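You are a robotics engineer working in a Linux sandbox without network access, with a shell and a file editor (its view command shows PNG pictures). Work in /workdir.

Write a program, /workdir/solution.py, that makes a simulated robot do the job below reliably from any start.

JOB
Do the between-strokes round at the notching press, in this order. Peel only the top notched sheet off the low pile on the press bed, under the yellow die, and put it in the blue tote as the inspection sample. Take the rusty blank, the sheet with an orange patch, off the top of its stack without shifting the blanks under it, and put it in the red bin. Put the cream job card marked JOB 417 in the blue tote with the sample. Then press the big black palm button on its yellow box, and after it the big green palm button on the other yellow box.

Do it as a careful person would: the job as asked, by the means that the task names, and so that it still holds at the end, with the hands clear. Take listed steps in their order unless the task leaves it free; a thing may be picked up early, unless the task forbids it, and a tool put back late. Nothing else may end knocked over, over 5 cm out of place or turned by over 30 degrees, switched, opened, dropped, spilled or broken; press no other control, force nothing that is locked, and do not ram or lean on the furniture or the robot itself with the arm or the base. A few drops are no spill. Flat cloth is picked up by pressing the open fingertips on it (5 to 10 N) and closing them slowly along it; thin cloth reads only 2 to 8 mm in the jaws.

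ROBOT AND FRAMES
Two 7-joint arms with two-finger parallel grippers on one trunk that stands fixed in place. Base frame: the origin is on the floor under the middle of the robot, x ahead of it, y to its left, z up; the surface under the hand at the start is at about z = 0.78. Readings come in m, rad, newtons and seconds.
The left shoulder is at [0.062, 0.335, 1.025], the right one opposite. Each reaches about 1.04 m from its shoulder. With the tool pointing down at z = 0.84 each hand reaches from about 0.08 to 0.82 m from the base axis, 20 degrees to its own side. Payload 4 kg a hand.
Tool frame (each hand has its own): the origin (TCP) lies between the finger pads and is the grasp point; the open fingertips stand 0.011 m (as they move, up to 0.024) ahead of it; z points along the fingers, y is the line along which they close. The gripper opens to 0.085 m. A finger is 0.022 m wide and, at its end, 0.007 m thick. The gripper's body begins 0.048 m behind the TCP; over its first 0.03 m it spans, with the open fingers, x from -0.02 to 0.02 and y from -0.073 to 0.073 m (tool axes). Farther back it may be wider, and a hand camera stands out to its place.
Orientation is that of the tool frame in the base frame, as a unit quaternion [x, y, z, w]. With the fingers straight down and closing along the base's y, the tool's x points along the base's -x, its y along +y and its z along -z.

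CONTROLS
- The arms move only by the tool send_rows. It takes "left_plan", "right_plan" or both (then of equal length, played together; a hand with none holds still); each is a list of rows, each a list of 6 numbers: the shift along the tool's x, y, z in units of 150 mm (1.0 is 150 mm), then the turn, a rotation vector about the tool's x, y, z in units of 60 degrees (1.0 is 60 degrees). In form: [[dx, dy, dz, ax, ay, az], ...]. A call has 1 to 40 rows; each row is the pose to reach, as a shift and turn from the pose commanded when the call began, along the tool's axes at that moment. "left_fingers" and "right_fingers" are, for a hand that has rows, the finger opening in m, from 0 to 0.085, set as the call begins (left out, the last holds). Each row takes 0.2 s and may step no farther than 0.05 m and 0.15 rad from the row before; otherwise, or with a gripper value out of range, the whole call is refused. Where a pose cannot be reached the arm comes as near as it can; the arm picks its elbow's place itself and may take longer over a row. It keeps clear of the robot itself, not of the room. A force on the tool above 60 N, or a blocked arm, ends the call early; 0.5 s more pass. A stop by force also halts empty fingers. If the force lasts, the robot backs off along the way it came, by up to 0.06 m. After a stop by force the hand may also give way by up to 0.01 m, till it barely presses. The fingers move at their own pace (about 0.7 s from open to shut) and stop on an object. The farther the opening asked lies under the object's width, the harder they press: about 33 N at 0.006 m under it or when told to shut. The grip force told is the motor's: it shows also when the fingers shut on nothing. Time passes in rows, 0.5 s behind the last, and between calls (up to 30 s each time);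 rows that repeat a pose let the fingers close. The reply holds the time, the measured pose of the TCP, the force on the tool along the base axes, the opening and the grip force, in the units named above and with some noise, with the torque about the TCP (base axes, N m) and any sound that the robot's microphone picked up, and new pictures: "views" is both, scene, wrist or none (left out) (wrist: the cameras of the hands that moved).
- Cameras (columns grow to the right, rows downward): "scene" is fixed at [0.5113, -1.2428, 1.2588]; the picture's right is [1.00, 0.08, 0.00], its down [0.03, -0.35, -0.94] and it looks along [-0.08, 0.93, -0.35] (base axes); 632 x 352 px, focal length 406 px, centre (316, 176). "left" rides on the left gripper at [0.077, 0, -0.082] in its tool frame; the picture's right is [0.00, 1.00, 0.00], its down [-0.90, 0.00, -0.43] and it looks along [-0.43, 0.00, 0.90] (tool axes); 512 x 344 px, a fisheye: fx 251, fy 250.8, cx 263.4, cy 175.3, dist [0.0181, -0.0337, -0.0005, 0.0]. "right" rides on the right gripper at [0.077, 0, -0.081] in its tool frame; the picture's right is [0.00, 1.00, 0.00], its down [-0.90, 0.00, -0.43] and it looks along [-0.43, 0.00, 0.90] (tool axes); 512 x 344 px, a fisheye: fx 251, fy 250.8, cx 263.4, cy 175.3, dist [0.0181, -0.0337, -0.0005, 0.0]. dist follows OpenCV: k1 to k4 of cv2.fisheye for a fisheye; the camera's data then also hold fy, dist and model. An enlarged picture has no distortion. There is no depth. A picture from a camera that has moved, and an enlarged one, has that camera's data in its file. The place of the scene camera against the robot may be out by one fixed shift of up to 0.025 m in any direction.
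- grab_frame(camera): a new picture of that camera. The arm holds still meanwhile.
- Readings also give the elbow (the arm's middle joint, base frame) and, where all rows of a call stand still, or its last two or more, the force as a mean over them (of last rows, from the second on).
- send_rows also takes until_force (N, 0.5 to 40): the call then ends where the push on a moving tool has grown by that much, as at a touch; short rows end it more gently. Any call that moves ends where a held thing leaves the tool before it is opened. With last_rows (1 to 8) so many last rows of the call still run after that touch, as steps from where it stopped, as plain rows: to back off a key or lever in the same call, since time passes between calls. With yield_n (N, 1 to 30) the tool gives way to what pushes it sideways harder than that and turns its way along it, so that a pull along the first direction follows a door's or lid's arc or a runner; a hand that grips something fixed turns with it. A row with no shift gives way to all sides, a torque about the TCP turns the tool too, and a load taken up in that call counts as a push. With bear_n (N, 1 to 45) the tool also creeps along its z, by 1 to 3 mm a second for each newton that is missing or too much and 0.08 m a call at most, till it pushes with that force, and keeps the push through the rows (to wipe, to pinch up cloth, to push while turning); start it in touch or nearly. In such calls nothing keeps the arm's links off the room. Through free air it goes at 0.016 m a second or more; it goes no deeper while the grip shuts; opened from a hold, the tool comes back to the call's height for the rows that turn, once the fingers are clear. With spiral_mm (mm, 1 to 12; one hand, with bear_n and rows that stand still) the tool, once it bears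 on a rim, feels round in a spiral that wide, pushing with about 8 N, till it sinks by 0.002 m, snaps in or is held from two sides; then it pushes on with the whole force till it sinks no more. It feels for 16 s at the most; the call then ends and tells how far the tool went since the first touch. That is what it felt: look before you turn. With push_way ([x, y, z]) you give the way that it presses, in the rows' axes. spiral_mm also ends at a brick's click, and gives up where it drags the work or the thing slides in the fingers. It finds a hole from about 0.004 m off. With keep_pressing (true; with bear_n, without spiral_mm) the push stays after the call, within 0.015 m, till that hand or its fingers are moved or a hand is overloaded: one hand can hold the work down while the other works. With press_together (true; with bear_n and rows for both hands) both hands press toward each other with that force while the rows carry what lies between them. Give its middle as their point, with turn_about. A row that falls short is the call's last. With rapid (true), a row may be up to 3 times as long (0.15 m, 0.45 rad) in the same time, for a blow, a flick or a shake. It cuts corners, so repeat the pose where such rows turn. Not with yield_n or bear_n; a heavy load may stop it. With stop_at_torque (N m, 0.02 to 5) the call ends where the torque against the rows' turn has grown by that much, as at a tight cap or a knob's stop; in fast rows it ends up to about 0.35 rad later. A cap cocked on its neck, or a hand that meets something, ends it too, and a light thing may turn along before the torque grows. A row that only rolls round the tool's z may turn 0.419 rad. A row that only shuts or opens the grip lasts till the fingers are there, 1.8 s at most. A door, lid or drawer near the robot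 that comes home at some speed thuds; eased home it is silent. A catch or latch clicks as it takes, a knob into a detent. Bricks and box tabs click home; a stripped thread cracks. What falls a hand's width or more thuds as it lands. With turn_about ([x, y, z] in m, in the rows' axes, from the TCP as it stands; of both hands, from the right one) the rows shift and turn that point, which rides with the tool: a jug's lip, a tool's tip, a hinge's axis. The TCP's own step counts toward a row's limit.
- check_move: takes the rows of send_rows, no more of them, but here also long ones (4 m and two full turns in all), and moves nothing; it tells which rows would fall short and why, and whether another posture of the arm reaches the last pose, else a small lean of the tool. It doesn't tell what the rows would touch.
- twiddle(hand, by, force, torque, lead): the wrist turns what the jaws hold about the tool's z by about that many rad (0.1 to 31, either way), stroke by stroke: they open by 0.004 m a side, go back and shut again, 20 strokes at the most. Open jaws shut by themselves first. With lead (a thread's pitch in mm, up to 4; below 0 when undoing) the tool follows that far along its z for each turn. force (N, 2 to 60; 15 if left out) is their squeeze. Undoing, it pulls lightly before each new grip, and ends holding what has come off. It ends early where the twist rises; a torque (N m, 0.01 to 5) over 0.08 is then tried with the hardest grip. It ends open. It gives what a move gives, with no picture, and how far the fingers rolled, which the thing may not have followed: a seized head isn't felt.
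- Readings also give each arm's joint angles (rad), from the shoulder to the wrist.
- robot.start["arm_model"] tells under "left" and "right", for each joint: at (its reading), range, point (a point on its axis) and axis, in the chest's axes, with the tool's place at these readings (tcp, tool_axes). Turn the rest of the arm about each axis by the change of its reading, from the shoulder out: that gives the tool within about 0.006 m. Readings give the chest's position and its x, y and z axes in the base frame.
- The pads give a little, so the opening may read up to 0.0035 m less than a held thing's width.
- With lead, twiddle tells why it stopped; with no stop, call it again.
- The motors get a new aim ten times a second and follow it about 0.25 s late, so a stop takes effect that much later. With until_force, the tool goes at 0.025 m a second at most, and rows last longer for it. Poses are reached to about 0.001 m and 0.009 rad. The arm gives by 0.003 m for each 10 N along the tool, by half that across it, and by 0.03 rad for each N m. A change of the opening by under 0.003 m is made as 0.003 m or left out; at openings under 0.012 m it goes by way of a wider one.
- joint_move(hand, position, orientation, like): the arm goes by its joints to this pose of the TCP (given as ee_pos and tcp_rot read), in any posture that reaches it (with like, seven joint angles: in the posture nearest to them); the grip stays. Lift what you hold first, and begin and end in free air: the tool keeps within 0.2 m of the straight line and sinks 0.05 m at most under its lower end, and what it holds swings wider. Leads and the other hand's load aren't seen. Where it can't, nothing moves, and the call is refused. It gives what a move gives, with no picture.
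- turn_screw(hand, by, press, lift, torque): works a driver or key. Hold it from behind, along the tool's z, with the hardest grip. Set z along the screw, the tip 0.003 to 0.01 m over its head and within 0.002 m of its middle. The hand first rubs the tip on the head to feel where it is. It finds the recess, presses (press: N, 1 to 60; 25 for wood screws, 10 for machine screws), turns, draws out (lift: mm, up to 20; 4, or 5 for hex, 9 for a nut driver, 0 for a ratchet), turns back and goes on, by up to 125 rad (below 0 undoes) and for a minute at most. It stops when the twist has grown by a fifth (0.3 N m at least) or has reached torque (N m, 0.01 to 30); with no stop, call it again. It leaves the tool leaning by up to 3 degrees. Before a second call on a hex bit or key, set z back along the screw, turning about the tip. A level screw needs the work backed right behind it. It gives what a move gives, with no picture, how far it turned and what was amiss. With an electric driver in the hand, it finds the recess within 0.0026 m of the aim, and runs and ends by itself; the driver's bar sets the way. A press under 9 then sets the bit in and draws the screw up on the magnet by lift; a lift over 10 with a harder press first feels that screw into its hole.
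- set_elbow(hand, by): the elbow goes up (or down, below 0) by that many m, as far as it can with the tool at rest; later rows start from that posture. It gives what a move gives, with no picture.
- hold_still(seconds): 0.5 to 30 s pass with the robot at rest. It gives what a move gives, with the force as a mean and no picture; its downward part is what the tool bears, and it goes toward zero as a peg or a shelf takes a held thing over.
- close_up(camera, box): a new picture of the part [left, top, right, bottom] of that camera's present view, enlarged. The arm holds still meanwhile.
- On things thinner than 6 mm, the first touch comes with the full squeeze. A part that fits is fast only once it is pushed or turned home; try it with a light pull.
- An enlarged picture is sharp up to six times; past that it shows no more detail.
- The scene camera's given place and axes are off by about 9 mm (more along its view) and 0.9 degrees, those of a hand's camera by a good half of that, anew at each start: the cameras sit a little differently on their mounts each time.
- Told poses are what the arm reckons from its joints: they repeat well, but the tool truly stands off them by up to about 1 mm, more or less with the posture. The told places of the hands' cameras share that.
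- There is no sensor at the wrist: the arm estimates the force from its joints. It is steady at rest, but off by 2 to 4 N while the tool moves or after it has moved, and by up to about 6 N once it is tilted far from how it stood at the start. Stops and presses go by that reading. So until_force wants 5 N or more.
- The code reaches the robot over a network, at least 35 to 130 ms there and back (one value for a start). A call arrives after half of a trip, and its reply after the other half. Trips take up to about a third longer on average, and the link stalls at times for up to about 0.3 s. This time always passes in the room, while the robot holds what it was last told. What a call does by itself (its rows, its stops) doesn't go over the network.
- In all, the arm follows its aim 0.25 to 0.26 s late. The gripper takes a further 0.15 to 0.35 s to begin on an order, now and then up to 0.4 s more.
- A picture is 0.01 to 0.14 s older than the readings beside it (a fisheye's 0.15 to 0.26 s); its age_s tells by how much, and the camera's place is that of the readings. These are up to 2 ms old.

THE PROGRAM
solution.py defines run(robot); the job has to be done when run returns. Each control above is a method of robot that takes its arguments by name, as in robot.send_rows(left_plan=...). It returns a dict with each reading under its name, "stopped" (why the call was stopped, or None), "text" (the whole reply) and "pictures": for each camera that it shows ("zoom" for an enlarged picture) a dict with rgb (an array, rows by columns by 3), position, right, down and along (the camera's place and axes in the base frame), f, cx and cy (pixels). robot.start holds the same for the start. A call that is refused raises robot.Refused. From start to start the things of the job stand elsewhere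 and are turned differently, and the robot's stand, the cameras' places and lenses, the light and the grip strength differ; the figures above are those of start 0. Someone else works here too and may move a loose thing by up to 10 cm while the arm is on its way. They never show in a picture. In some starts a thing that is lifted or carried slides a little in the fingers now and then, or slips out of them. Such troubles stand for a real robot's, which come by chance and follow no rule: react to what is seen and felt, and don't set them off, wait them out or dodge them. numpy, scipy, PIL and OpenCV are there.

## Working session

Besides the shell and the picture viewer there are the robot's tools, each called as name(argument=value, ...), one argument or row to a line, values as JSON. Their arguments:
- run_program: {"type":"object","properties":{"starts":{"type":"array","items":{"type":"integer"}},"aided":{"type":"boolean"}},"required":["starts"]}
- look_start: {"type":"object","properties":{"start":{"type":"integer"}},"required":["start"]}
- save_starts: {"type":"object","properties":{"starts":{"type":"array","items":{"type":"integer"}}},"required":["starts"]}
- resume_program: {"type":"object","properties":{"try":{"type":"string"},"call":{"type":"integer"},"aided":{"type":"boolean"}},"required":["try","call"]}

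Start 0 reads:
clock: 0.0
left_ee_pos: [0.4546, 0.0719, 1.0966]
left_tcp_rot: [0.0, 1.0, 0.0, 0.001]
left_wrist_force: [0.0, 0.0, 0.0]
left_ft_torque: [0.0, 0.0, 0.0]
left_width: 0.0852
left_grip_force: 0.0
left_joint angles: [0.353, 0.408, -0.367, 1.208, 0.143, 1.548, 2.445]
left_elbow: [0.2171, 0.278, 1.412]
right_ee_pos: [0.3448, -0.3032, 1.1699]
right_tcp_rot: [-0.002, 1.0, 0.001, -0.001]
right_wrist_force: [0.0, 0.0, 0.0]
right_ft_torque: [0.0, 0.0, 0.0]
right_width: 0.0852
right_grip_force: 0.0
right_joint angles: [1.881, -0.504, 1.059, 1.546, 0.449, 1.831, 2.388]
right_elbow: [0.1291, -0.516, 1.3962]
chest position: [-0.0, 0.0001, 1.025]
chest axes: [[1.0, -0.0002, 0.0], [0.0002, 1.0, 0.0], [0.0, 0.0, 1.0]]
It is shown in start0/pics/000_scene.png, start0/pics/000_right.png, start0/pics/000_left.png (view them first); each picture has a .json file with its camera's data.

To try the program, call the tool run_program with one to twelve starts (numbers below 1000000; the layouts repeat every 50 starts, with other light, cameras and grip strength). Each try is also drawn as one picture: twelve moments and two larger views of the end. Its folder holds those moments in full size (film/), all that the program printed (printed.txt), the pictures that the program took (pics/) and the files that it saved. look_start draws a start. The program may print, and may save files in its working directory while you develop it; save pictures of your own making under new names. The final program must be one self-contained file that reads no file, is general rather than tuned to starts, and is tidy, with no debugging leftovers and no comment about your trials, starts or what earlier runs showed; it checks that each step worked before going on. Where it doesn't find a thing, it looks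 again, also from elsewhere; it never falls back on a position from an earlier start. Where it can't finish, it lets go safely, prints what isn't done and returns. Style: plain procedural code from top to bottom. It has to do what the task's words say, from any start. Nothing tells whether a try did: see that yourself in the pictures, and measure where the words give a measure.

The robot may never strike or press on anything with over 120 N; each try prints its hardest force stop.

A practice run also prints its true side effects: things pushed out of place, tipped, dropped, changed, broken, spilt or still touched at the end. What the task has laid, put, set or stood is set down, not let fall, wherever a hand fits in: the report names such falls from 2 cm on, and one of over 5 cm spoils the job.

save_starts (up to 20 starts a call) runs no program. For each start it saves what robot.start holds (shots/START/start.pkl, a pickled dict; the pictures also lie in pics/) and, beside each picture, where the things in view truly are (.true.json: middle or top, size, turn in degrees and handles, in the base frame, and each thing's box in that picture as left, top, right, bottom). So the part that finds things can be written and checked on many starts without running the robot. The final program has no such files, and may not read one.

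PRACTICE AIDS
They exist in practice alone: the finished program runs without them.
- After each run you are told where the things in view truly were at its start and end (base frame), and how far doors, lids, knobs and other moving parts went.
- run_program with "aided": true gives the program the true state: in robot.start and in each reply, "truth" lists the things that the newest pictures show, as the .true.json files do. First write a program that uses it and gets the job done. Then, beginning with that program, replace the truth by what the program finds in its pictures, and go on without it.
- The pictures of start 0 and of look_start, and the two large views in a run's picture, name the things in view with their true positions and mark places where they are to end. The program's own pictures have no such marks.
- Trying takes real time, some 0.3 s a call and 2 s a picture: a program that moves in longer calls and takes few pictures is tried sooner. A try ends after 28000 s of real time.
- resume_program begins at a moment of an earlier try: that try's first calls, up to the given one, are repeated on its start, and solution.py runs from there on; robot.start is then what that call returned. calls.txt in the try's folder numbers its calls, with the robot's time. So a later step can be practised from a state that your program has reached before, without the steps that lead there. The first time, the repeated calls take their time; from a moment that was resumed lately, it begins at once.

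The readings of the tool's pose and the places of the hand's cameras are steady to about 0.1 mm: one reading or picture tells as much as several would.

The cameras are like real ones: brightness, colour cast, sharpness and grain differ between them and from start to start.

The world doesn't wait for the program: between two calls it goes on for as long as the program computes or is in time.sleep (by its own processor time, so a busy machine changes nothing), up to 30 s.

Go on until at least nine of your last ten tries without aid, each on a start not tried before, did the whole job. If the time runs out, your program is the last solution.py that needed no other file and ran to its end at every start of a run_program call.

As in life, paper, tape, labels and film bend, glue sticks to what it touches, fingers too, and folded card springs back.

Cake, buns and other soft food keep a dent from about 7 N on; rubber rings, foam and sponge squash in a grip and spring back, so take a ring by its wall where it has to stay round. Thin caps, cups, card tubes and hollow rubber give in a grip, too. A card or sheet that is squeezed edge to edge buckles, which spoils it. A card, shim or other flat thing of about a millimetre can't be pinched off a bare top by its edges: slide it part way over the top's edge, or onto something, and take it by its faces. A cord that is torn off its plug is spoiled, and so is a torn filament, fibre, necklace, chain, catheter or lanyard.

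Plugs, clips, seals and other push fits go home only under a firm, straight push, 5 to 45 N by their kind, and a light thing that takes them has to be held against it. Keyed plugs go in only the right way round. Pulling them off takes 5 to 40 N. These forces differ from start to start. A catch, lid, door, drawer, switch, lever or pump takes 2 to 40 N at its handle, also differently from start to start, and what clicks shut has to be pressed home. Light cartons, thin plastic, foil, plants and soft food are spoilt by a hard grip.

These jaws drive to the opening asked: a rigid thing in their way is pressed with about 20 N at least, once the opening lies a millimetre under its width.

```bash
cd /workdir; ls -laR . | head -50; cat start0/pics/*.json
```

```text
.:
total 16
drwxr-xr-x  4 agent agent 4096 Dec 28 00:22 .
drwxr-xr-x 22 root  root  4096 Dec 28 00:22 ..
drwxr-xr-x  2 agent agent 4096 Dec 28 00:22 pics
drwxr-xr-x  3 agent agent 4096 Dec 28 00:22 start0

./pics:
total 8
drwxr-xr-x 2 agent agent 4096 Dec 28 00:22 .
drwxr-xr-x 4 agent agent 4096 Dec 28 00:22 ..

./start0:
total 12
drwxr-xr-x 3 agent agent 4096 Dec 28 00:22 .
drwxr-xr-x 4 agent agent 4096 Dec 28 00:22 ..
drwxr-xr-x 2 agent agent 4096 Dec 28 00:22 pics

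./start0/pics:
total 896
drwxr-xr-x 2 agent agent   4096 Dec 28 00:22 .
drwxr-xr-x 3 agent agent   4096 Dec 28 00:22 ..
-rw-r--r-- 1 agent agent    268 Jan  1  1970 000_left.json
-rw-r--r-- 1 agent agent 270865 Jan  1  1970 000_left.png
-rw-r--r-- 1 agent agent    270 Jan  1  1970 000_right.json
-rw-r--r-- 1 agent agent 293712 Jan  1  1970 000_right.png
-rw-r--r-- 1 agent agent    197 Jan  1  1970 000_scene.json
-rw-r--r-- 1 agent agent 325384 Jan  1  1970 000_scene.png
{"position": [0.3779, 0.071, 1.1788], "right": [-0.0005, 1.0, 0.0004], "down": [0.9015, 0.0002, 0.4327], "along": [0.4327, 0.0005, -0.9015], "f": 251.0, "cx": 263.4, "cy": 175.3, "fy": 250.8, "dist": [0.0181, -0.0337, -0.0005, 0.0], "model": "fisheye", "age_s": 0.183}{"position": [0.2689, -0.3045, 1.2517], "right": [-0.0028, 1.0, 0.0019], "down": [0.9025, 0.0017, 0.4306], "along": [0.4306, 0.0029, -0.9025], "f": 251.0, "cx": 263.4, "cy": 175.3, "fy": 250.8, "dist": [0.0181, -0.0337, -0.0005, 0.0], "model": "fisheye", "age_s": 0.208}{"position": [0.5113, -1.2428, 1.2588], "right": [0.9967, 0.0816, 0.0], "down": [0.0289, -0.3533, -0.9351], "along": [-0.0763, 0.932, -0.3544], "f": 406.0, "cx": 316.0, "cy": 176.0, "age_s": 0.023}
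```

View /workdir/start0/pics/000_scene.png

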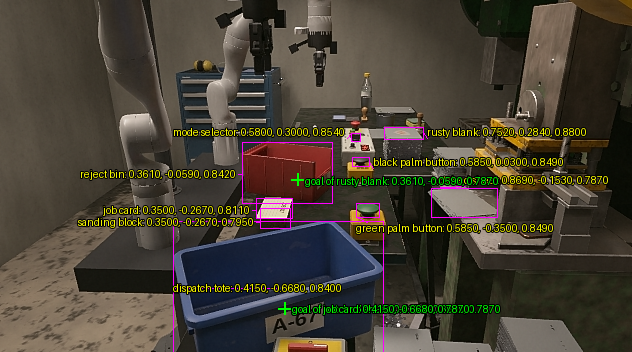

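View /workdir/start0/pics/000_right.png

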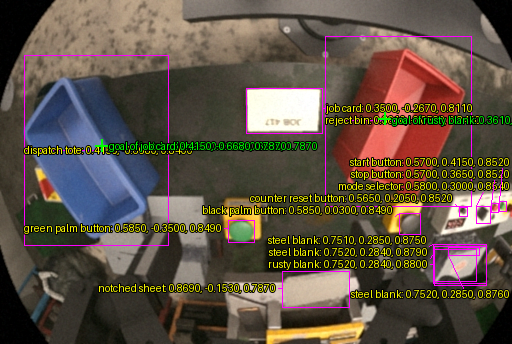

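View /workdir/start0/pics/000_left.png

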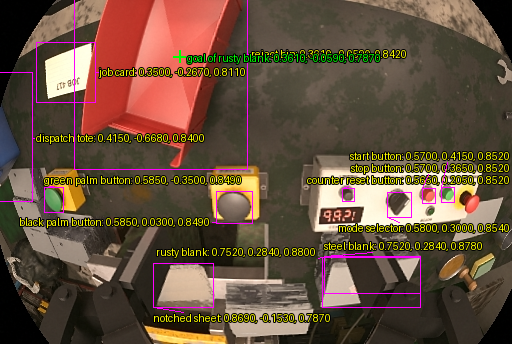

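save_starts(
  starts=[0,1,2,3,4,5,6,7,8,9,10,11,12,13,14,15,16,17,18,19],
)

```text
shots/0: start.pkl, pics/000_scene.true.json, pics/000_right.true.json, pics/000_left.true.json
shots/1: start.pkl, pics/000_scene.true.json, pics/000_right.true.json, pics/000_left.true.json
shots/2: start.pkl, pics/000_scene.true.json, pics/000_right.true.json, pics/000_left.true.json
shots/3: start.pkl, pics/000_scene.true.json, pics/000_right.true.json, pics/000_left.true.json
shots/4: start.pkl, pics/000_scene.true.json, pics/000_right.true.json, pics/000_left.true.json
shots/5: start.pkl, pics/000_scene.true.json, pics/000_right.true.json, pics/000_left.true.json
shots/6: start.pkl, pics/000_scene.true.json, pics/000_right.true.json, pics/000_left.true.json
shots/7: start.pkl, pics/000_scene.true.json, pics/000_right.true.json, pics/000_left.true.json
shots/8: start.pkl, pics/000_scene.true.json, pics/000_right.true.json, pics/000_left.true.json
shots/9: start.pkl, pics/000_scene.true.json, pics/000_right.true.json, pics/000_left.true.json
shots/10: start.pkl, pics/000_scene.true.json, pics/000_right.true.json, pics/000_left.true.json
shots/11: start.pkl, pics/000_scene.true.json, pics/000_right.true.json, pics/000_left.true.json
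shots/12: start.pkl, pics/000_scene.true.json, pics/000_right.true.json, pics/000_left.true.json
shots/13: start.pkl, pics/000_scene.true.json, pics/000_right.true.json, pics/000_left.true.json
shots/14: start.pkl, pics/000_scene.true.json, pics/000_right.true.json, pics/000_left.true.json
shots/15: start.pkl, pics/000_scene.true.json, pics/000_right.true.json, pics/000_left.true.json
shots/16: start.pkl, pics/000_scene.true.json, pics/000_right.true.json, pics/000_left.true.json
shots/17: start.pkl, pics/000_scene.true.json, pics/000_right.true.json, pics/000_left.true.json
shots/18: start.pkl, pics/000_scene.true.json, pics/000_right.true.json, pics/000_left.true.json
shots/19: start.pkl, pics/000_scene.true.json, pics/000_right.true.json, pics/000_left.true.json
```

```bash
cd /workdir; ls -R shots | head -30; cat shots/0/pics/*true.json; nproc; free -g; python3 -c "import cv2, scipy, numpy; print(cv2.__version__, scipy.__version__, numpy.__version__)"; pip list 2>/dev/null
```

```text
shots:
0
1
10
11
12
13
14
15
16
17
18
19
2
3
4
5
6
7
8
9

shots/0:
pics
start.pkl

shots/0/pics:
000_left.json
000_left.png
000_left.true.json
{"time_s": 0.0, "things": [{"name": "notched sheet", "centre": [0.869, -0.153, 0.787], "size": [0.185, 0.12, 0.001], "yaw": -77.0, "tilt": 0, "foot_top_z": [0.786, 0.787], "box": [153, 263, 213, 307]}, {"name": "dispatch tote", "centre": [0.415, -0.668, 0.84], "size": [0.3, 0.2, 0.12], "yaw": 27.0, "tilt": 0, "foot_top_z": [0.78, 0.9], "box": [-11, 72, 32, 201]}, {"name": "rusty blank", "centre": [0.752, 0.284, 0.88], "size": [0.185, 0.12, 0.001], "yaw": -90.0, "tilt": 0, "foot_top_z": [0.88, 0.881], "box": [322, 257, 420, 307]}, {"name": "reject bin", "centre": [0.361, -0.059, 0.842], "size": [0.15, 0.235, 0.125], "yaw": 71.0, "tilt": 0, "foot_top_z":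 [0.78, 0.905], "handles": [[0.469, -0.097, 0.845]], "box": [74, -62, 247, 169]}, {"name": "job card", "centre": [0.35, -0.267, 0.811], "size": [0.127, 0.076, 0.002], "yaw": -90.0, "tilt": 0, "foot_top_z": [0.81, 0.812], "box": [36, 42, 95, 102]}, {"name": "black palm button", "centre": [0.585, 0.03, 0.849], "moves": "slides", "axis": [0.0, 0.0, -1.0], "now": -0.0, "shut_open": [0.0, 0.006], "box": [216, 191, 252, 223]}, {"name": "green palm button", "centre": [0.585, -0.35, 0.849], "moves": "slides", "axis": [0.0, 0.0, -1.0], "now": -0.0, "shut_open": [0.0, 0.006], "box": [44, 187, 63, 212]}, {"name": "counter reset button", "centre": [0.565, 0.205, 0.852], "moves": "slides", "axis": [0.0, 0.0, -1.0], "now": -0.0, "shut_open": [0.0, 0.005], "box": [342, 188, 354, 201]}, {"name": "mode selector", "centre": [0.58, 0.3, 0.854], "handles": [[0.58, 0.3, 0.861]], "moves": "turns", "axis": [0.0, 0.0, 1.0], "pivot": [0.58, 0.3, 0.84], "now": 0.0, "shut_open": [0.0, 60.0], "box": [387, 192, 411, 217]}, {"name": "sanding block", "centre": [0.35, -0.267, 0.795], "size": [0.11, 0.062, 0.03], "yaw": -90.0, "tilt": 0, "foot_top_z": [0.78, 0.81]}, {"name": "stop button", "centre": [0.57, 0.365, 0.852], "moves": "slides", "axis": [0.0, 0.0, -1.0], "now": -0.0, "shut_open": [0.0, 0.005], "box": [422, 188, 435, 203]}, {"name": "steel blank", "centre": [0.752, 0.284, 0.879], "size": [0.185, 0.12, 0.001], "yaw": -91.0, "tilt": 0, "foot_top_z": [0.879, 0.88]}, {"name": "steel blank", "centre": [0.752, 0.284, 0.878], "size": [0.185, 0.12, 0.001], "yaw": -91.0, "tilt": 0, "foot_top_z": [0.877, 0.878], "box": [324, 256, 420, 293]}, {"name": "steel blank", "centre": [0.751, 0.285, 0.875], "size": [0.185, 0.12, 0.001], "yaw": -92.0, "tilt": 0, "foot_top_z": [0.875, 0.876]}, {"name": "steel blank",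 "centre": [0.752, 0.285, 0.876], "size": [0.185, 0.12, 0.001], "yaw": -91.0, "tilt": 0, "foot_top_z": [0.876, 0.877]}, {"name": "start button", "centre": [0.57, 0.415, 0.852], "moves": "slides", "axis": [0.0, 0.0, -1.0], "now": -0.0, "shut_open": [0.0, 0.005], "box": [441, 187, 454, 202]}]}{"time_s": 0.0, "things": [{"name": "notched sheet", "centre": [0.869, -0.153, 0.787], "size": [0.185, 0.12, 0.001], "yaw": -77.0, "tilt": 0, "foot_top_z": [0.786, 0.787], "box": [282, 271, 349, 307]}, {"name": "dispatch tote", "centre": [0.415, -0.668, 0.84], "size": [0.3, 0.2, 0.12], "yaw": 27.0, "tilt": 0, "foot_top_z": [0.78, 0.9], "box": [24, 55, 168, 245]}, {"name": "rusty blank", "centre": [0.752, 0.284, 0.88], "size": [0.185, 0.12, 0.001], "yaw": -90.0, "tilt": 0, "foot_top_z": [0.88, 0.881], "box": [434, 246, 486, 285]}, {"name": "reject bin", "centre": [0.361, -0.059, 0.842], "size": [0.15, 0.235, 0.125], "yaw": 71.0, "tilt": 0, "foot_top_z": [0.78, 0.905], "handles": [[0.469, -0.097, 0.845]], "box": [325, 36, 471, 206]}, {"name": "job card", "centre": [0.35, -0.267, 0.811], "size": [0.127, 0.076, 0.002], "yaw": -90.0, "tilt": 0, "foot_top_z": [0.81, 0.812], "box": [246, 88, 322, 133]}, {"name": "black palm button", "centre": [0.585, 0.03, 0.849], "moves": "slides", "axis": [0.0, 0.0, -1.0], "now": -0.0, "shut_open": [0.0, 0.006], "box": [399, 213, 420, 234]}, {"name": "green palm button", "centre": [0.585, -0.35, 0.849], "moves": "slides", "axis": [0.0, 0.0, -1.0], "now": -0.0, "shut_open": [0.0, 0.006], "box": [228, 220, 254, 242]}, {"name": "counter reset button", "centre": [0.565, 0.205, 0.852], "moves": "slides", "axis": [0.0, 0.0, -1.0], "now": -0.0, "shut_open": [0.0, 0.005], "box": [459, 207, 467, 216]}, {"name": "mode selector", "centre": [0.58, 0.3, 0.854], "handles":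 [[0.58, 0.3, 0.861]], "moves": "turns", "axis": [0.0, 0.0, 1.0], "pivot": [0.58, 0.3, 0.84], "now": 0.0, "shut_open": [0.0, 60.0], "box": [476, 206, 490, 223]}, {"name": "sanding block", "centre": [0.35, -0.267, 0.795], "size": [0.11, 0.062, 0.03], "yaw": -90.0, "tilt": 0, "foot_top_z": [0.78, 0.81]}, {"name": "stop button", "centre": [0.57, 0.365, 0.852], "moves": "slides", "axis": [0.0, 0.0, -1.0], "now": -0.0, "shut_open": [0.0, 0.005], "box": [491, 203, 498, 212]}, {"name": "steel blank", "centre": [0.752, 0.284, 0.879], "size": [0.185, 0.12, 0.001], "yaw": -91.0, "tilt": 0, "foot_top_z": [0.879, 0.88], "box": [434, 249, 476, 281]}, {"name": "steel blank", "centre": [0.752, 0.284, 0.878], "size": [0.185, 0.12, 0.001], "yaw": -91.0, "tilt": 0, "foot_top_z": [0.877, 0.878]}, {"name": "steel blank", "centre": [0.751, 0.285, 0.875], "size": [0.185, 0.12, 0.001], "yaw": -92.0, "tilt": 0, "foot_top_z": [0.875, 0.876], "box": [433, 244, 486, 283]}, {"name": "steel blank", "centre": [0.752, 0.285, 0.876], "size": [0.185, 0.12, 0.001], "yaw": -91.0, "tilt": 0, "foot_top_z": [0.876, 0.877], "box": [448, 247, 479, 255]}, {"name": "start button", "centre": [0.57, 0.415, 0.852], "moves": "slides", "axis": [0.0, 0.0, -1.0], "now": -0.0, "shut_open": [0.0, 0.005], "box": [499, 201, 506, 211]}]}{"time_s": 0.0, "things": [{"name": "notched sheet", "centre": [0.869, -0.153, 0.787], "size": [0.185, 0.12, 0.001], "yaw": -77.0, "tilt": 0, "foot_top_z": [0.786, 0.787], "box": [431, 188, 497, 217]}, {"name": "dispatch tote", "centre": [0.415, -0.668, 0.84], "size": [0.3, 0.2, 0.12], "yaw": 27.0, "tilt": 0, "foot_top_z": [0.78, 0.9], "box": [173, 221, 383, 352]}, {"name": "rusty blank", "centre": [0.752, 0.284, 0.88], "size": [0.185, 0.12, 0.001], "yaw": -90.0, "tilt": 0, "foot_top_z": [0.88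, 0.881], "box": [384, 127, 423, 139]}, {"name": "reject bin", "centre": [0.361, -0.059, 0.842], "size": [0.15, 0.235, 0.125], "yaw": 71.0, "tilt": 0, "foot_top_z": [0.78, 0.905], "handles": [[0.469, -0.097, 0.845]], "box": [242, 142, 332, 203]}, {"name": "job card", "centre": [0.35, -0.267, 0.811], "size": [0.127, 0.076, 0.002], "yaw": -90.0, "tilt": 0, "foot_top_z": [0.81, 0.812], "box": [256, 198, 292, 218]}, {"name": "black palm button", "centre": [0.585, 0.03, 0.849], "moves": "slides", "axis": [0.0, 0.0, -1.0], "now": -0.0, "shut_open": [0.0, 0.006], "box": [352, 157, 369, 166]}, {"name": "green palm button", "centre": [0.585, -0.35, 0.849], "moves": "slides", "axis": [0.0, 0.0, -1.0], "now": -0.0, "shut_open": [0.0, 0.006], "box": [356, 203, 379, 217]}, {"name": "counter reset button", "centre": [0.565, 0.205, 0.852], "moves": "slides", "axis": [0.0, 0.0, -1.0], "now": -0.0, "shut_open": [0.0, 0.005]}, {"name": "mode selector", "centre": [0.58, 0.3, 0.854], "handles": [[0.58, 0.3, 0.861]], "moves": "turns", "axis": [0.0, 0.0, 1.0], "pivot": [0.58, 0.3, 0.84], "now": 0.0, "shut_open": [0.0, 60.0], "box": [351, 133, 360, 141]}, {"name": "sanding block", "centre": [0.35, -0.267, 0.795], "size": [0.11, 0.062, 0.03], "yaw": -90.0, "tilt": 0, "foot_top_z": [0.78, 0.81], "box": [260, 208, 290, 228]}, {"name": "stop button", "centre": [0.57, 0.365, 0.852], "moves": "slides", "axis": [0.0, 0.0, -1.0], "now": -0.0, "shut_open": [0.0, 0.005]}, {"name": "steel blank", "centre": [0.752, 0.284, 0.879], "size": [0.185, 0.12, 0.001], "yaw": -91.0, "tilt": 0, "foot_top_z": [0.879, 0.88]}, {"name": "steel blank", "centre": [0.752, 0.284, 0.878], "size": [0.185, 0.12, 0.001], "yaw": -91.0, "tilt": 0, "foot_top_z": [0.877, 0.878]}, {"name": "steel blank", "centre": [0.751, 0.285, 0.875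], "size": [0.185, 0.12, 0.001], "yaw": -92.0, "tilt": 0, "foot_top_z": [0.875, 0.876]}, {"name": "steel blank", "centre": [0.752, 0.285, 0.876], "size": [0.185, 0.12, 0.001], "yaw": -91.0, "tilt": 0, "foot_top_z": [0.876, 0.877]}, {"name": "start button", "centre": [0.57, 0.415, 0.852], "moves": "slides", "axis": [0.0, 0.0, -1.0], "now": -0.0, "shut_open": [0.0, 0.005]}]}2
               total        used        free      shared  buff/cache   available
Mem:               3           0           3           0           0           3
Swap:              0           0           0
4.12.0 1.16.1 2.3.5
```

save_starts(
  starts=[20,21,22,23,24,25,26,27,28,29,30,31,32,33,34,35,36,37,38,39],
)

```text
shots/20: start.pkl, pics/000_scene.true.json, pics/000_right.true.json, pics/000_left.true.json
shots/21: start.pkl, pics/000_scene.true.json, pics/000_right.true.json, pics/000_left.true.json
shots/22: start.pkl, pics/000_scene.true.json, pics/000_right.true.json, pics/000_left.true.json
shots/23: start.pkl, pics/000_scene.true.json, pics/000_right.true.json, pics/000_left.true.json
shots/24: start.pkl, pics/000_scene.true.json, pics/000_right.true.json, pics/000_left.true.json
shots/25: start.pkl, pics/000_scene.true.json, pics/000_right.true.json, pics/000_left.true.json
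shots/26: start.pkl, pics/000_scene.true.json, pics/000_right.true.json, pics/000_left.true.json
shots/27: start.pkl, pics/000_scene.true.json, pics/000_right.true.json, pics/000_left.true.json
shots/28: start.pkl, pics/000_scene.true.json, pics/000_right.true.json, pics/000_left.true.json
shots/29: start.pkl, pics/000_scene.true.json, pics/000_right.true.json, pics/000_left.true.json
shots/30: start.pkl, pics/000_scene.true.json, pics/000_right.true.json, pics/000_left.true.json
shots/31: start.pkl, pics/000_scene.true.json, pics/000_right.true.json, pics/000_left.true.json
shots/32: start.pkl, pics/000_scene.true.json, pics/000_right.true.json, pics/000_left.true.json
shots/33: start.pkl, pics/000_scene.true.json, pics/000_right.true.json, pics/000_left.true.json
shots/34: start.pkl, pics/000_scene.true.json, pics/000_right.true.json, pics/000_left.true.json
shots/35: start.pkl, pics/000_scene.true.json, pics/000_right.true.json, pics/000_left.true.json
shots/36: start.pkl, pics/000_scene.true.json, pics/000_right.true.json, pics/000_left.true.json
shots/37: start.pkl, pics/000_scene.true.json, pics/000_right.true.json, pics/000_left.true.json
shots/38: start.pkl, pics/000_scene.true.json, pics/000_right.true.json, pics/000_left.true.json
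shots/39: start.pkl, pics/000_scene.true.json, pics/000_right.true.json, pics/000_left.true.json
```

```bash
cd /workdir; cat > tab.py <<'E'
import json,glob,pickle,sys
import numpy as np
for s in range(50):
    try: st=pickle.load(open(f'shots/{s}/start.pkl','rb'))
    except: continue
    T={}
    for c in ['scene','left','right']:
        for t in json.load(open(f'shots/{s}/pics/000_{c}.true.json'))['things']:
            T.setdefault(t['name'],[])
            if t['centre'] not in [x['centre'] for x in T[t['name']]]: T[t['name']].append(t)
    print('==',s,np.round(st['left_ee_pos'],3),np.round(st['right_ee_pos'],3))
    for n in ['notched sheet','rusty blank','job card','sanding block','dispatch tote','reject bin','black palm button','green palm button']:
        for t in T.get(n,[]): print('   ',n,t['centre'],t.get('size'),t.get('yaw'))
    print('    other',[(n,len(T[n])) for n in T if n not in ['notched sheet','rusty blank','job card','sanding block','dispatch tote','reject bin','black palm button','green palm button']])
E
python3 tab.py | head -150; python3 -c "
import pickle
st=pickle.load(open('shots/0/start.pkl','rb'))
for k,v in st.items():
    if k!='pictures': print(k,v)
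print({k:list(v.keys()) for k,v in st['pictures'].items()})
"
```

```text
== 0 [0.455 0.072 1.097] [ 0.345 -0.303  1.17 ]
    notched sheet [0.869, -0.153, 0.787] [0.185, 0.12, 0.001] -77.0
    rusty blank [0.752, 0.284, 0.88] [0.185, 0.12, 0.001] -90.0
    job card [0.35, -0.267, 0.811] [0.127, 0.076, 0.002] -90.0
    sanding block [0.35, -0.267, 0.795] [0.11, 0.062, 0.03] -90.0
    dispatch tote [0.415, -0.668, 0.84] [0.3, 0.2, 0.12] 27.0
    reject bin [0.361, -0.059, 0.842] [0.15, 0.235, 0.125] 71.0
    black palm button [0.585, 0.03, 0.849] None None
    green palm button [0.585, -0.35, 0.849] None None
    other [('counter reset button', 1), ('mode selector', 1), ('stop button', 1), ('steel blank', 4), ('start button', 1)]
== 1 [0.356 0.125 1.188] [ 0.385 -0.253  1.17 ]
    notched sheet [0.819, -0.153, 0.787] [0.185, 0.12, 0.001] -77.0
    rusty blank [0.702, 0.284, 0.88] [0.185, 0.12, 0.001] -90.0
    job card [0.338, -0.09, 0.811] [0.127, 0.076, 0.002] -90.0
    sanding block [0.338, -0.09, 0.795] [0.11, 0.062, 0.03] -90.0
    dispatch tote [0.33, -0.59, 0.84] [0.3, 0.2, 0.12] 8.0
    reject bin [0.316, 0.354, 0.842] [0.15, 0.235, 0.125] 137.0
    black palm button [0.535, 0.03, 0.849] None None
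    green palm button [0.535, -0.35, 0.849] None None
    other [('counter reset button', 1), ('mode selector', 1), ('stop button', 1)]
== 2 [0.361 0.105 1.2  ] [ 0.305 -0.22   1.217]
    notched sheet [0.819, -0.203, 0.787] [0.185, 0.12, 0.001] -77.0
    rusty blank [0.702, 0.234, 0.88] [0.185, 0.12, 0.001] -90.0
    job card [0.3, -0.071, 0.811] [0.127, 0.076, 0.002] -90.0
    sanding block [0.3, -0.071, 0.795] [0.11, 0.062, 0.03] -90.0
    dispatch tote [0.374, -0.329, 0.84] [0.3, 0.2, 0.12] 85.0
    reject bin [0.333, 0.248, 0.842] [0.15, 0.235, 0.125] 3.0
    black palm button [0.535, -0.02, 0.849] None None
    green palm button [0.535, -0.4, 0.849] None None
    other [('counter reset button', 1), ('mode selector', 1), ('stop button', 1)]
== 3 [0.356 0.121 1.165] [ 0.32  -0.198  1.218]
    notched sheet [0.819, -0.203, 0.787] [0.185, 0.12, 0.001] -77.0
    rusty blank [0.702, 0.234, 0.88] [0.185, 0.12, 0.001] -90.0
    job card [0.3, -0.029, 0.811] [0.127, 0.076, 0.002] -90.0
    sanding block [0.3, -0.029, 0.795] [0.11, 0.062, 0.03] -90.0
    dispatch tote [0.391, -0.385, 0.84] [0.3, 0.2, 0.12] -90.0
    reject bin [0.374, 0.365, 0.842] [0.15, 0.235, 0.125] 176.0
    black palm button [0.535, -0.02, 0.849] None None
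    green palm button [0.535, -0.4, 0.849] None None
    other [('counter reset button', 1), ('mode selector', 1), ('stop button', 1), ('start button', 1)]
== 4 [ 0.376 -0.004  1.226] [ 0.414 -0.352  1.146]
    notched sheet [0.819, -0.203, 0.787] [0.185, 0.12, 0.001] -77.0
    rusty blank [0.702, 0.234, 0.88] [0.185, 0.12, 0.001] -90.0
    job card [0.3, -0.219, 0.811] [0.127, 0.076, 0.002] -90.0
    sanding block [0.3, -0.219, 0.795] [0.11, 0.062, 0.03] -90.0
    dispatch tote [0.382, -0.675, 0.84] [0.3, 0.2, 0.12] -179.0
    reject bin [0.318, 0.041, 0.843] [0.15, 0.235, 0.125] -155.0
    black palm button [0.535, -0.02, 0.849] None None
    green palm button [0.535, -0.4, 0.849] None None
    other [('counter reset button', 1)]
== 5 [0.455 0.061 1.144] [ 0.362 -0.284  1.2  ]
    notched sheet [0.819, -0.203, 0.787] [0.185, 0.12, 0.001] -77.0
    rusty blank [0.702, 0.234, 0.88] [0.185, 0.12, 0.001] -90.0
    job card [0.362, -0.14, 0.811] [0.127, 0.076, 0.002] -90.0
    sanding block [0.362, -0.14, 0.795] [0.11, 0.062, 0.03] -90.0
    dispatch tote [0.364, -0.522, 0.84] [0.3, 0.2, 0.12] -51.0
    reject bin [0.401, 0.1, 0.843] [0.15, 0.235, 0.125] 0.0
    black palm button [0.535, -0.02, 0.849] None None
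    green palm button [0.535, -0.4, 0.849] None None
    other [('counter reset button', 1), ('mode selector', 1), ('stop button', 1), ('steel blank', 4)]
== 6 [0.337 0.168 1.185] [ 0.445 -0.114  1.096]
    notched sheet [0.869, -0.003, 0.787] [0.185, 0.12, 0.001] -77.0
    rusty blank [0.752, 0.434, 0.88] [0.185, 0.12, 0.001] -90.0
    job card [0.35, -0.068, 0.811] [0.127, 0.076, 0.002] -90.0
    sanding block [0.35, -0.068, 0.795] [0.11, 0.062, 0.03] -90.0
    dispatch tote [0.382, -0.451, 0.84] [0.3, 0.2, 0.12] 90.0
    reject bin [0.436, 0.318, 0.843] [0.15, 0.235, 0.125] -179.0
    black palm button [0.585, 0.18, 0.849] None None
    green palm button [0.585, -0.2, 0.849] None None
    other [('counter reset button', 1)]
== 7 [0.404 0.22  1.132] [ 0.409 -0.211  1.156]
    notched sheet [0.819, -0.103, 0.787] [0.185, 0.12, 0.001] -77.0
    rusty blank [0.702, 0.334, 0.88] [0.185, 0.12, 0.001] -90.0
    job card [0.3, 0.019, 0.811] [0.127, 0.076, 0.002] -90.0
    sanding block [0.3, 0.019, 0.795] [0.11, 0.062, 0.03] -90.0
    dispatch tote [0.328, -0.309, 0.84] [0.3, 0.2, 0.12] 105.0
    reject bin [0.373, 0.321, 0.842] [0.15, 0.235, 0.125] 170.0
    black palm button [0.535, 0.08, 0.849] None None
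    green palm button [0.535, -0.3, 0.849] None None
    other [('counter reset button', 1), ('mode selector', 1), ('stop button', 1), ('start button', 1), ('steel blank', 3)]
== 8 [0.376 0.024 1.226] [ 0.403 -0.366  1.142]
    notched sheet [0.819, -0.153, 0.787] [0.185, 0.12, 0.001] -77.0
    rusty blank [0.702, 0.284, 0.88] [0.185, 0.12, 0.001] -90.0
    job card [0.3, -0.262, 0.811] [0.127, 0.076, 0.002] -90.0
    dispatch tote [0.356, -0.516, 0.84] [0.3, 0.2, 0.12] 82.0
    reject bin [0.314, -0.056, 0.842] [0.15, 0.235, 0.125] -176.0
    black palm button [0.535, 0.03, 0.849] None None
    green palm button [0.535, -0.35, 0.849] None None
    other [('counter reset button', 1)]
== 9 [0.459 0.023 1.178] [ 0.38  -0.257  1.166]
    notched sheet [0.819, -0.203, 0.787] [0.185, 0.12, 0.001] -77.0
    rusty blank [0.702, 0.234, 0.88] [0.185, 0.12, 0.001] -90.0
    job card [0.3, -0.213, 0.811] [0.127, 0.076, 0.002] -90.0
    sanding block [0.3, -0.213, 0.795] [0.11, 0.062, 0.03] -90.0
    dispatch tote [0.33, -0.559, 0.84] [0.3, 0.2, 0.12] 73.0
    reject bin [0.303, 0.095, 0.843] [0.15, 0.235, 0.125] -150.0
    black palm button [0.535, -0.02, 0.849] None None
    green palm button [0.535, -0.4, 0.849] None None
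    other [('counter reset button', 1), ('mode selector', 1), ('steel blank', 5)]
== 10 [0.365 0.09  1.194] [ 0.376 -0.266  1.18 ]
    notched sheet [0.819, -0.153, 0.787] [0.185, 0.12, 0.001] -77.0
    rusty blank [0.702, 0.284, 0.88] [0.185, 0.12, 0.001] -90.0
    job card [0.3, -0.234, 0.811] [0.127, 0.076, 0.002] -90.0
    sanding block [0.3, -0.234, 0.795] [0.11, 0.062, 0.03] -90.0
    dispatch tote [0.398, -0.598, 0.84] [0.3, 0.2, 0.12] 88.0
    reject bin [0.315, 0.138, 0.843] [0.15, 0.235, 0.125] -84.0
    black palm button [0.535, 0.03, 0.849] None None
    green palm button [0.535, -0.35, 0.849] None None
    other [('counter reset button', 1), ('mode selector', 1)]
== 11 [0.542 0.033 1.117] [ 0.33  -0.321  1.209]
    notched sheet [0.819, -0.203, 0.787] [0.185, 0.12, 0.001] -77.0
    rusty blank [0.702, 0.234, 0.88] [0.185, 0.12, 0.001] -90.0
    job card [0.3, -0.309, 0.811] [0.127, 0.076, 0.002] -90.0
    dispatch tote [0.362, -0.599, 0.84] [0.3, 0.2, 0.12] -3.0
    reject bin [0.288, -0.057, 0.842] [0.15, 0.235, 0.125] 15.0
    black palm button [0.535, -0.02, 0.849] None None
    green palm button [0.535, -0.4, 0.849] None None
    other [('counter reset button', 1), ('mode selector', 1), ('steel blank', 6)]
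== 12 [0.456 0.061 1.129] [ 0.381 -0.258  1.128]
    notched sheet [0.819, -0.153, 0.787] [0.185, 0.12, 0.001] -77.0
    rusty blank [0.702, 0.284, 0.88] [0.185, 0.12, 0.001] -90.0
    job card [0.3, -0.195, 0.811] [0.127, 0.076, 0.002] -90.0
    dispatch tote [0.389, -0.549, 0.84] [0.3, 0.2, 0.12] -83.0
    reject bin [0.352, 0.023, 0.842] [0.15, 0.235, 0.125] 141.0
    black palm button [0.535, 0.03, 0.849] None None
    green palm button [0.535, -0.35, 0.849] None None
    other [('counter reset button', 1), ('mode selector', 1), ('steel blank', 4), ('stop button', 1), ('strapped blank bundle', 1)]
== 13 [0.442 0.126 1.096] [ 0.383 -0.255  1.134]
    notched sheet [0.869, -0.153, 0.787] [0.185, 0.12, 0.001] -77.0
    rusty blank [0.752, 0.284, 0.88] [0.185, 0.12, 0.001] -90.0
    job card [0.35, -0.222, 0.811] [0.127, 0.076, 0.002] -90.0
    sanding block [0.35, -0.222, 0.795] [0.11, 0.062, 0.03] -90.0
    dispatch tote [0.419, -0.61, 0.84] [0.3, 0.2, 0.12] 151.0
    reject bin [0.404, 0.153, 0.843] [0.15, 0.235, 0.125] -151.0
    black palm button [0.585, 0.03, 0.849] None None
    green palm button [0.585, -0.35, 0.849] None None
    other [('counter reset button', 1), ('mode selector', 1), ('stop button', 1), ('start button', 1), ('steel blank', 3)]
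== 14 [0.376 0.011 1.224] [ 0.366 -0.278  1.204]
    notched sheet [0.819, -0.203, 0.787] [0.185, 0.12, 0.001] -77.0
    rusty blank [0.702, 0.234, 0.88] [0.185, 0.12, 0.001] -90.0
    job card [0.3, -0.212, 0.811] [0.127, 0.076, 0.002] -90.0
    sanding block [0.3, -0.212, 0.795] [0.11, 0.062, 0.03] -90.0
    dispatch tote [0.312, -0.53, 0.84] [0.3, 0.2, 0.12] 85.0
    reject bin [0.308, 0.053, 0.843] [0.15, 0.235, 0.125] 152.0
    black palm button [0.535, -0.02, 0.849] None None
    green palm button [0.535, -0.4, 0.849] None None
    other [('counter reset button', 1)]
== 15 [0.437 0.142 1.134] [ 0.396 -0.235  1.178]
    notched sheet [0.819, -0.103, 0.787] [0.185, 0.12, 0.001] -77.0
    rusty blank [0.702, 0.334, 0.88] [0.185, 0.12, 0.001] -90.0
stopped None
text clock: 0.0
left_ee_pos: [0.4546, 0.0719, 1.0966]
left_tcp_rot: [0.0, 1.0, 0.0, 0.001]
left_wrist_force: [0.0, 0.0, 0.0]
left_ft_torque: [0.0, 0.0, 0.0]
left_width: 0.0852
left_grip_force: 0.0
left_joint angles: [0.353, 0.408, -0.367, 1.208, 0.143, 1.548, 2.445]
left_elbow: [0.2171, 0.278, 1.412]
right_ee_pos: [0.3448, -0.3032, 1.1699]
right_tcp_rot: [-0.002, 1.0, 0.001, -0.001]
right_wrist_force: [0.0, 0.0, 0.0]
right_ft_torque: [0.0, 0.0, 0.0]
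right_width: 0.0852
right_grip_force: 0.0
right_joint angles: [1.881, -0.504, 1.059, 1.546, 0.449, 1.831, 2.388]
right_elbow: [0.1291, -0.516, 1.3962]
chest position: [-0.0, 0.0001, 1.025]
chest axes: [[1.0, -0.0002, 0.0], [0.0002, 1.0, 0.0], [0.0, 0.0, 1.0]]
clock 0.0
left_ee_pos [0.4546, 0.0719, 1.0966]
left_tcp_rot [0.0, 1.0, 0.0, 0.001]
left_wrist_force [0.0, 0.0, 0.0]
left_ft_torque [0.0, 0.0, 0.0]
left_width 0.0852
left_grip_force 0.0
left_joint angles [0.353, 0.408, -0.367, 1.208, 0.143, 1.548, 2.445]
left_elbow [0.2171, 0.278, 1.412]
right_ee_pos [0.3448, -0.3032, 1.1699]
right_tcp_rot [-0.002, 1.0, 0.001, -0.001]
right_wrist_force [0.0, 0.0, 0.0]
right_ft_torque [0.0, 0.0, 0.0]
right_width 0.0852
right_grip_force 0.0
right_joint angles [1.881, -0.504, 1.059, 1.546, 0.449, 1.831, 2.388]
right_elbow [0.1291, -0.516, 1.3962]
chest position [-0.0, 0.0001, 1.025]
chest axes [[1.0, -0.0002, 0.0], [0.0002, 1.0, 0.0], [0.0, 0.0, 1.0]]
arm_model {'left': {'at': [0.35308, 0.40876, -0.36704, 1.20812, 0.14382, 1.54828, 2.44556], 'range': [[-3.05433, 3.05433], [-2.19911, 2.19911], [-3.05433, 3.05433], [0.03491, 2.53073], [-3.05433, 3.05433], [-2.04204, 2.04204], [-3.05433, 3.05433]], 'point': [[0.06, 0.33, -0.1284], [0.0619, 0.335, 0.0], [0.1425, 0.3121, 0.193], [0.217, 0.2783, 0.387], [0.3729, 0.14, 0.3835], [0.4542, 0.072, 0.3812], [0.4543, 0.0718, 0.2138]], 'axis': [[0.0, 0.0, -1.0], [0.3458, 0.9383, 0.0], [0.373, -0.1375, 0.9176], [0.6318, 0.7619, -0.1426], [0.7677, -0.6405, -0.0213], [0.6407, 0.7678, 0.0006], [0.0014, -0.0003, -1.0]], 'slides': [False, False, False, False, False, False, False], 'tcp': [0.4545, 0.0718, 0.0717], 'tool_axes': [[-1.0, -0.0007, -0.0014], [-0.0007, 1.0, -0.0003], [0.0014, -0.0003, -1.0]]}, 'right': {'at': [1.88199, -0.50388, 1.05994, 1.54689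, 0.44942, 1.83068, 2.38744], 'range': [[-3.05433, 3.05433], [-2.19911, 2.19911], [-3.05433, 3.05433], [0.03491, 2.53073], [-3.05433, 3.05433], [-2.04204, 2.04204], [-3.05433, 3.05433]], 'point': [[0.06, -0.33, -0.1284], [0.0651, -0.3284, 0.0], [0.1023, -0.4231, 0.1842], [0.1289, -0.5161, 0.3711], [0.2709, -0.3741, 0.4274], [0.3453, -0.3037, 0.4546], [0.3449, -0.3034, 0.2871]], 'axis': [[0.0, 0.0, 1.0], [-0.952, -0.3062, 0.0], [-0.1479, 0.4597, -0.8757], [-0.6994, 0.5775, 0.4212], [-0.7026, -0.6635, -0.2569], [-0.6869, 0.7268, 0.0015], [0.0012, -0.001, 1.0]], 'slides': [False, False, False, False, False, False, False], 'tcp': [0.3448, -0.3033, 0.1451], 'tool_axes': [[-1.0, -0.003, 0.0012], [-0.003, 1.0, 0.001], [-0.0012, 0.001, -1.0]]}}
{'scene': ['position', 'right', 'down', 'along', 'f', 'cx', 'cy', 'age_s', 'rgb'], 'right': ['position', 'right', 'down', 'along', 'f', 'cx', 'cy', 'fy', 'dist', 'model', 'age_s', 'rgb'], 'left': ['position', 'right', 'down', 'along', 'f', 'cx', 'cy', 'fy', 'dist', 'model', 'age_s', 'rgb']}Traceback (most recent call last):
  File "/workdir/tab.py", line 13, in <module>
    for t in T.get(n,[]): print('   ',n,t['centre'],t.get('size'),t.get('yaw'))
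                          ~~~~~^^^^^^^^^^^^^^^^^^^^^^^^^^^^^^^^^^^^^^^^^^^^^^^^
BrokenPipeError: [Errno 32] Broken pipe
```

save_starts(
  starts=[40,41,42,43,44,45,46,47,48,49],
)

```text
shots/40: start.pkl, pics/000_scene.true.json, pics/000_right.true.json, pics/000_left.true.json
shots/41: start.pkl, pics/000_scene.true.json, pics/000_right.true.json, pics/000_left.true.json
shots/42: start.pkl, pics/000_scene.true.json, pics/000_right.true.json, pics/000_left.true.json
shots/43: start.pkl, pics/000_scene.true.json, pics/000_right.true.json, pics/000_left.true.json
shots/44: start.pkl, pics/000_scene.true.json, pics/000_right.true.json, pics/000_left.true.json
shots/45: start.pkl, pics/000_scene.true.json, pics/000_right.true.json, pics/000_left.true.json
shots/46: start.pkl, pics/000_scene.true.json, pics/000_right.true.json, pics/000_left.true.json
shots/47: start.pkl, pics/000_scene.true.json, pics/000_right.true.json, pics/000_left.true.json
shots/48: start.pkl, pics/000_scene.true.json, pics/000_right.true.json, pics/000_left.true.json
shots/49: start.pkl, pics/000_scene.true.json, pics/000_right.true.json, pics/000_left.true.json
```

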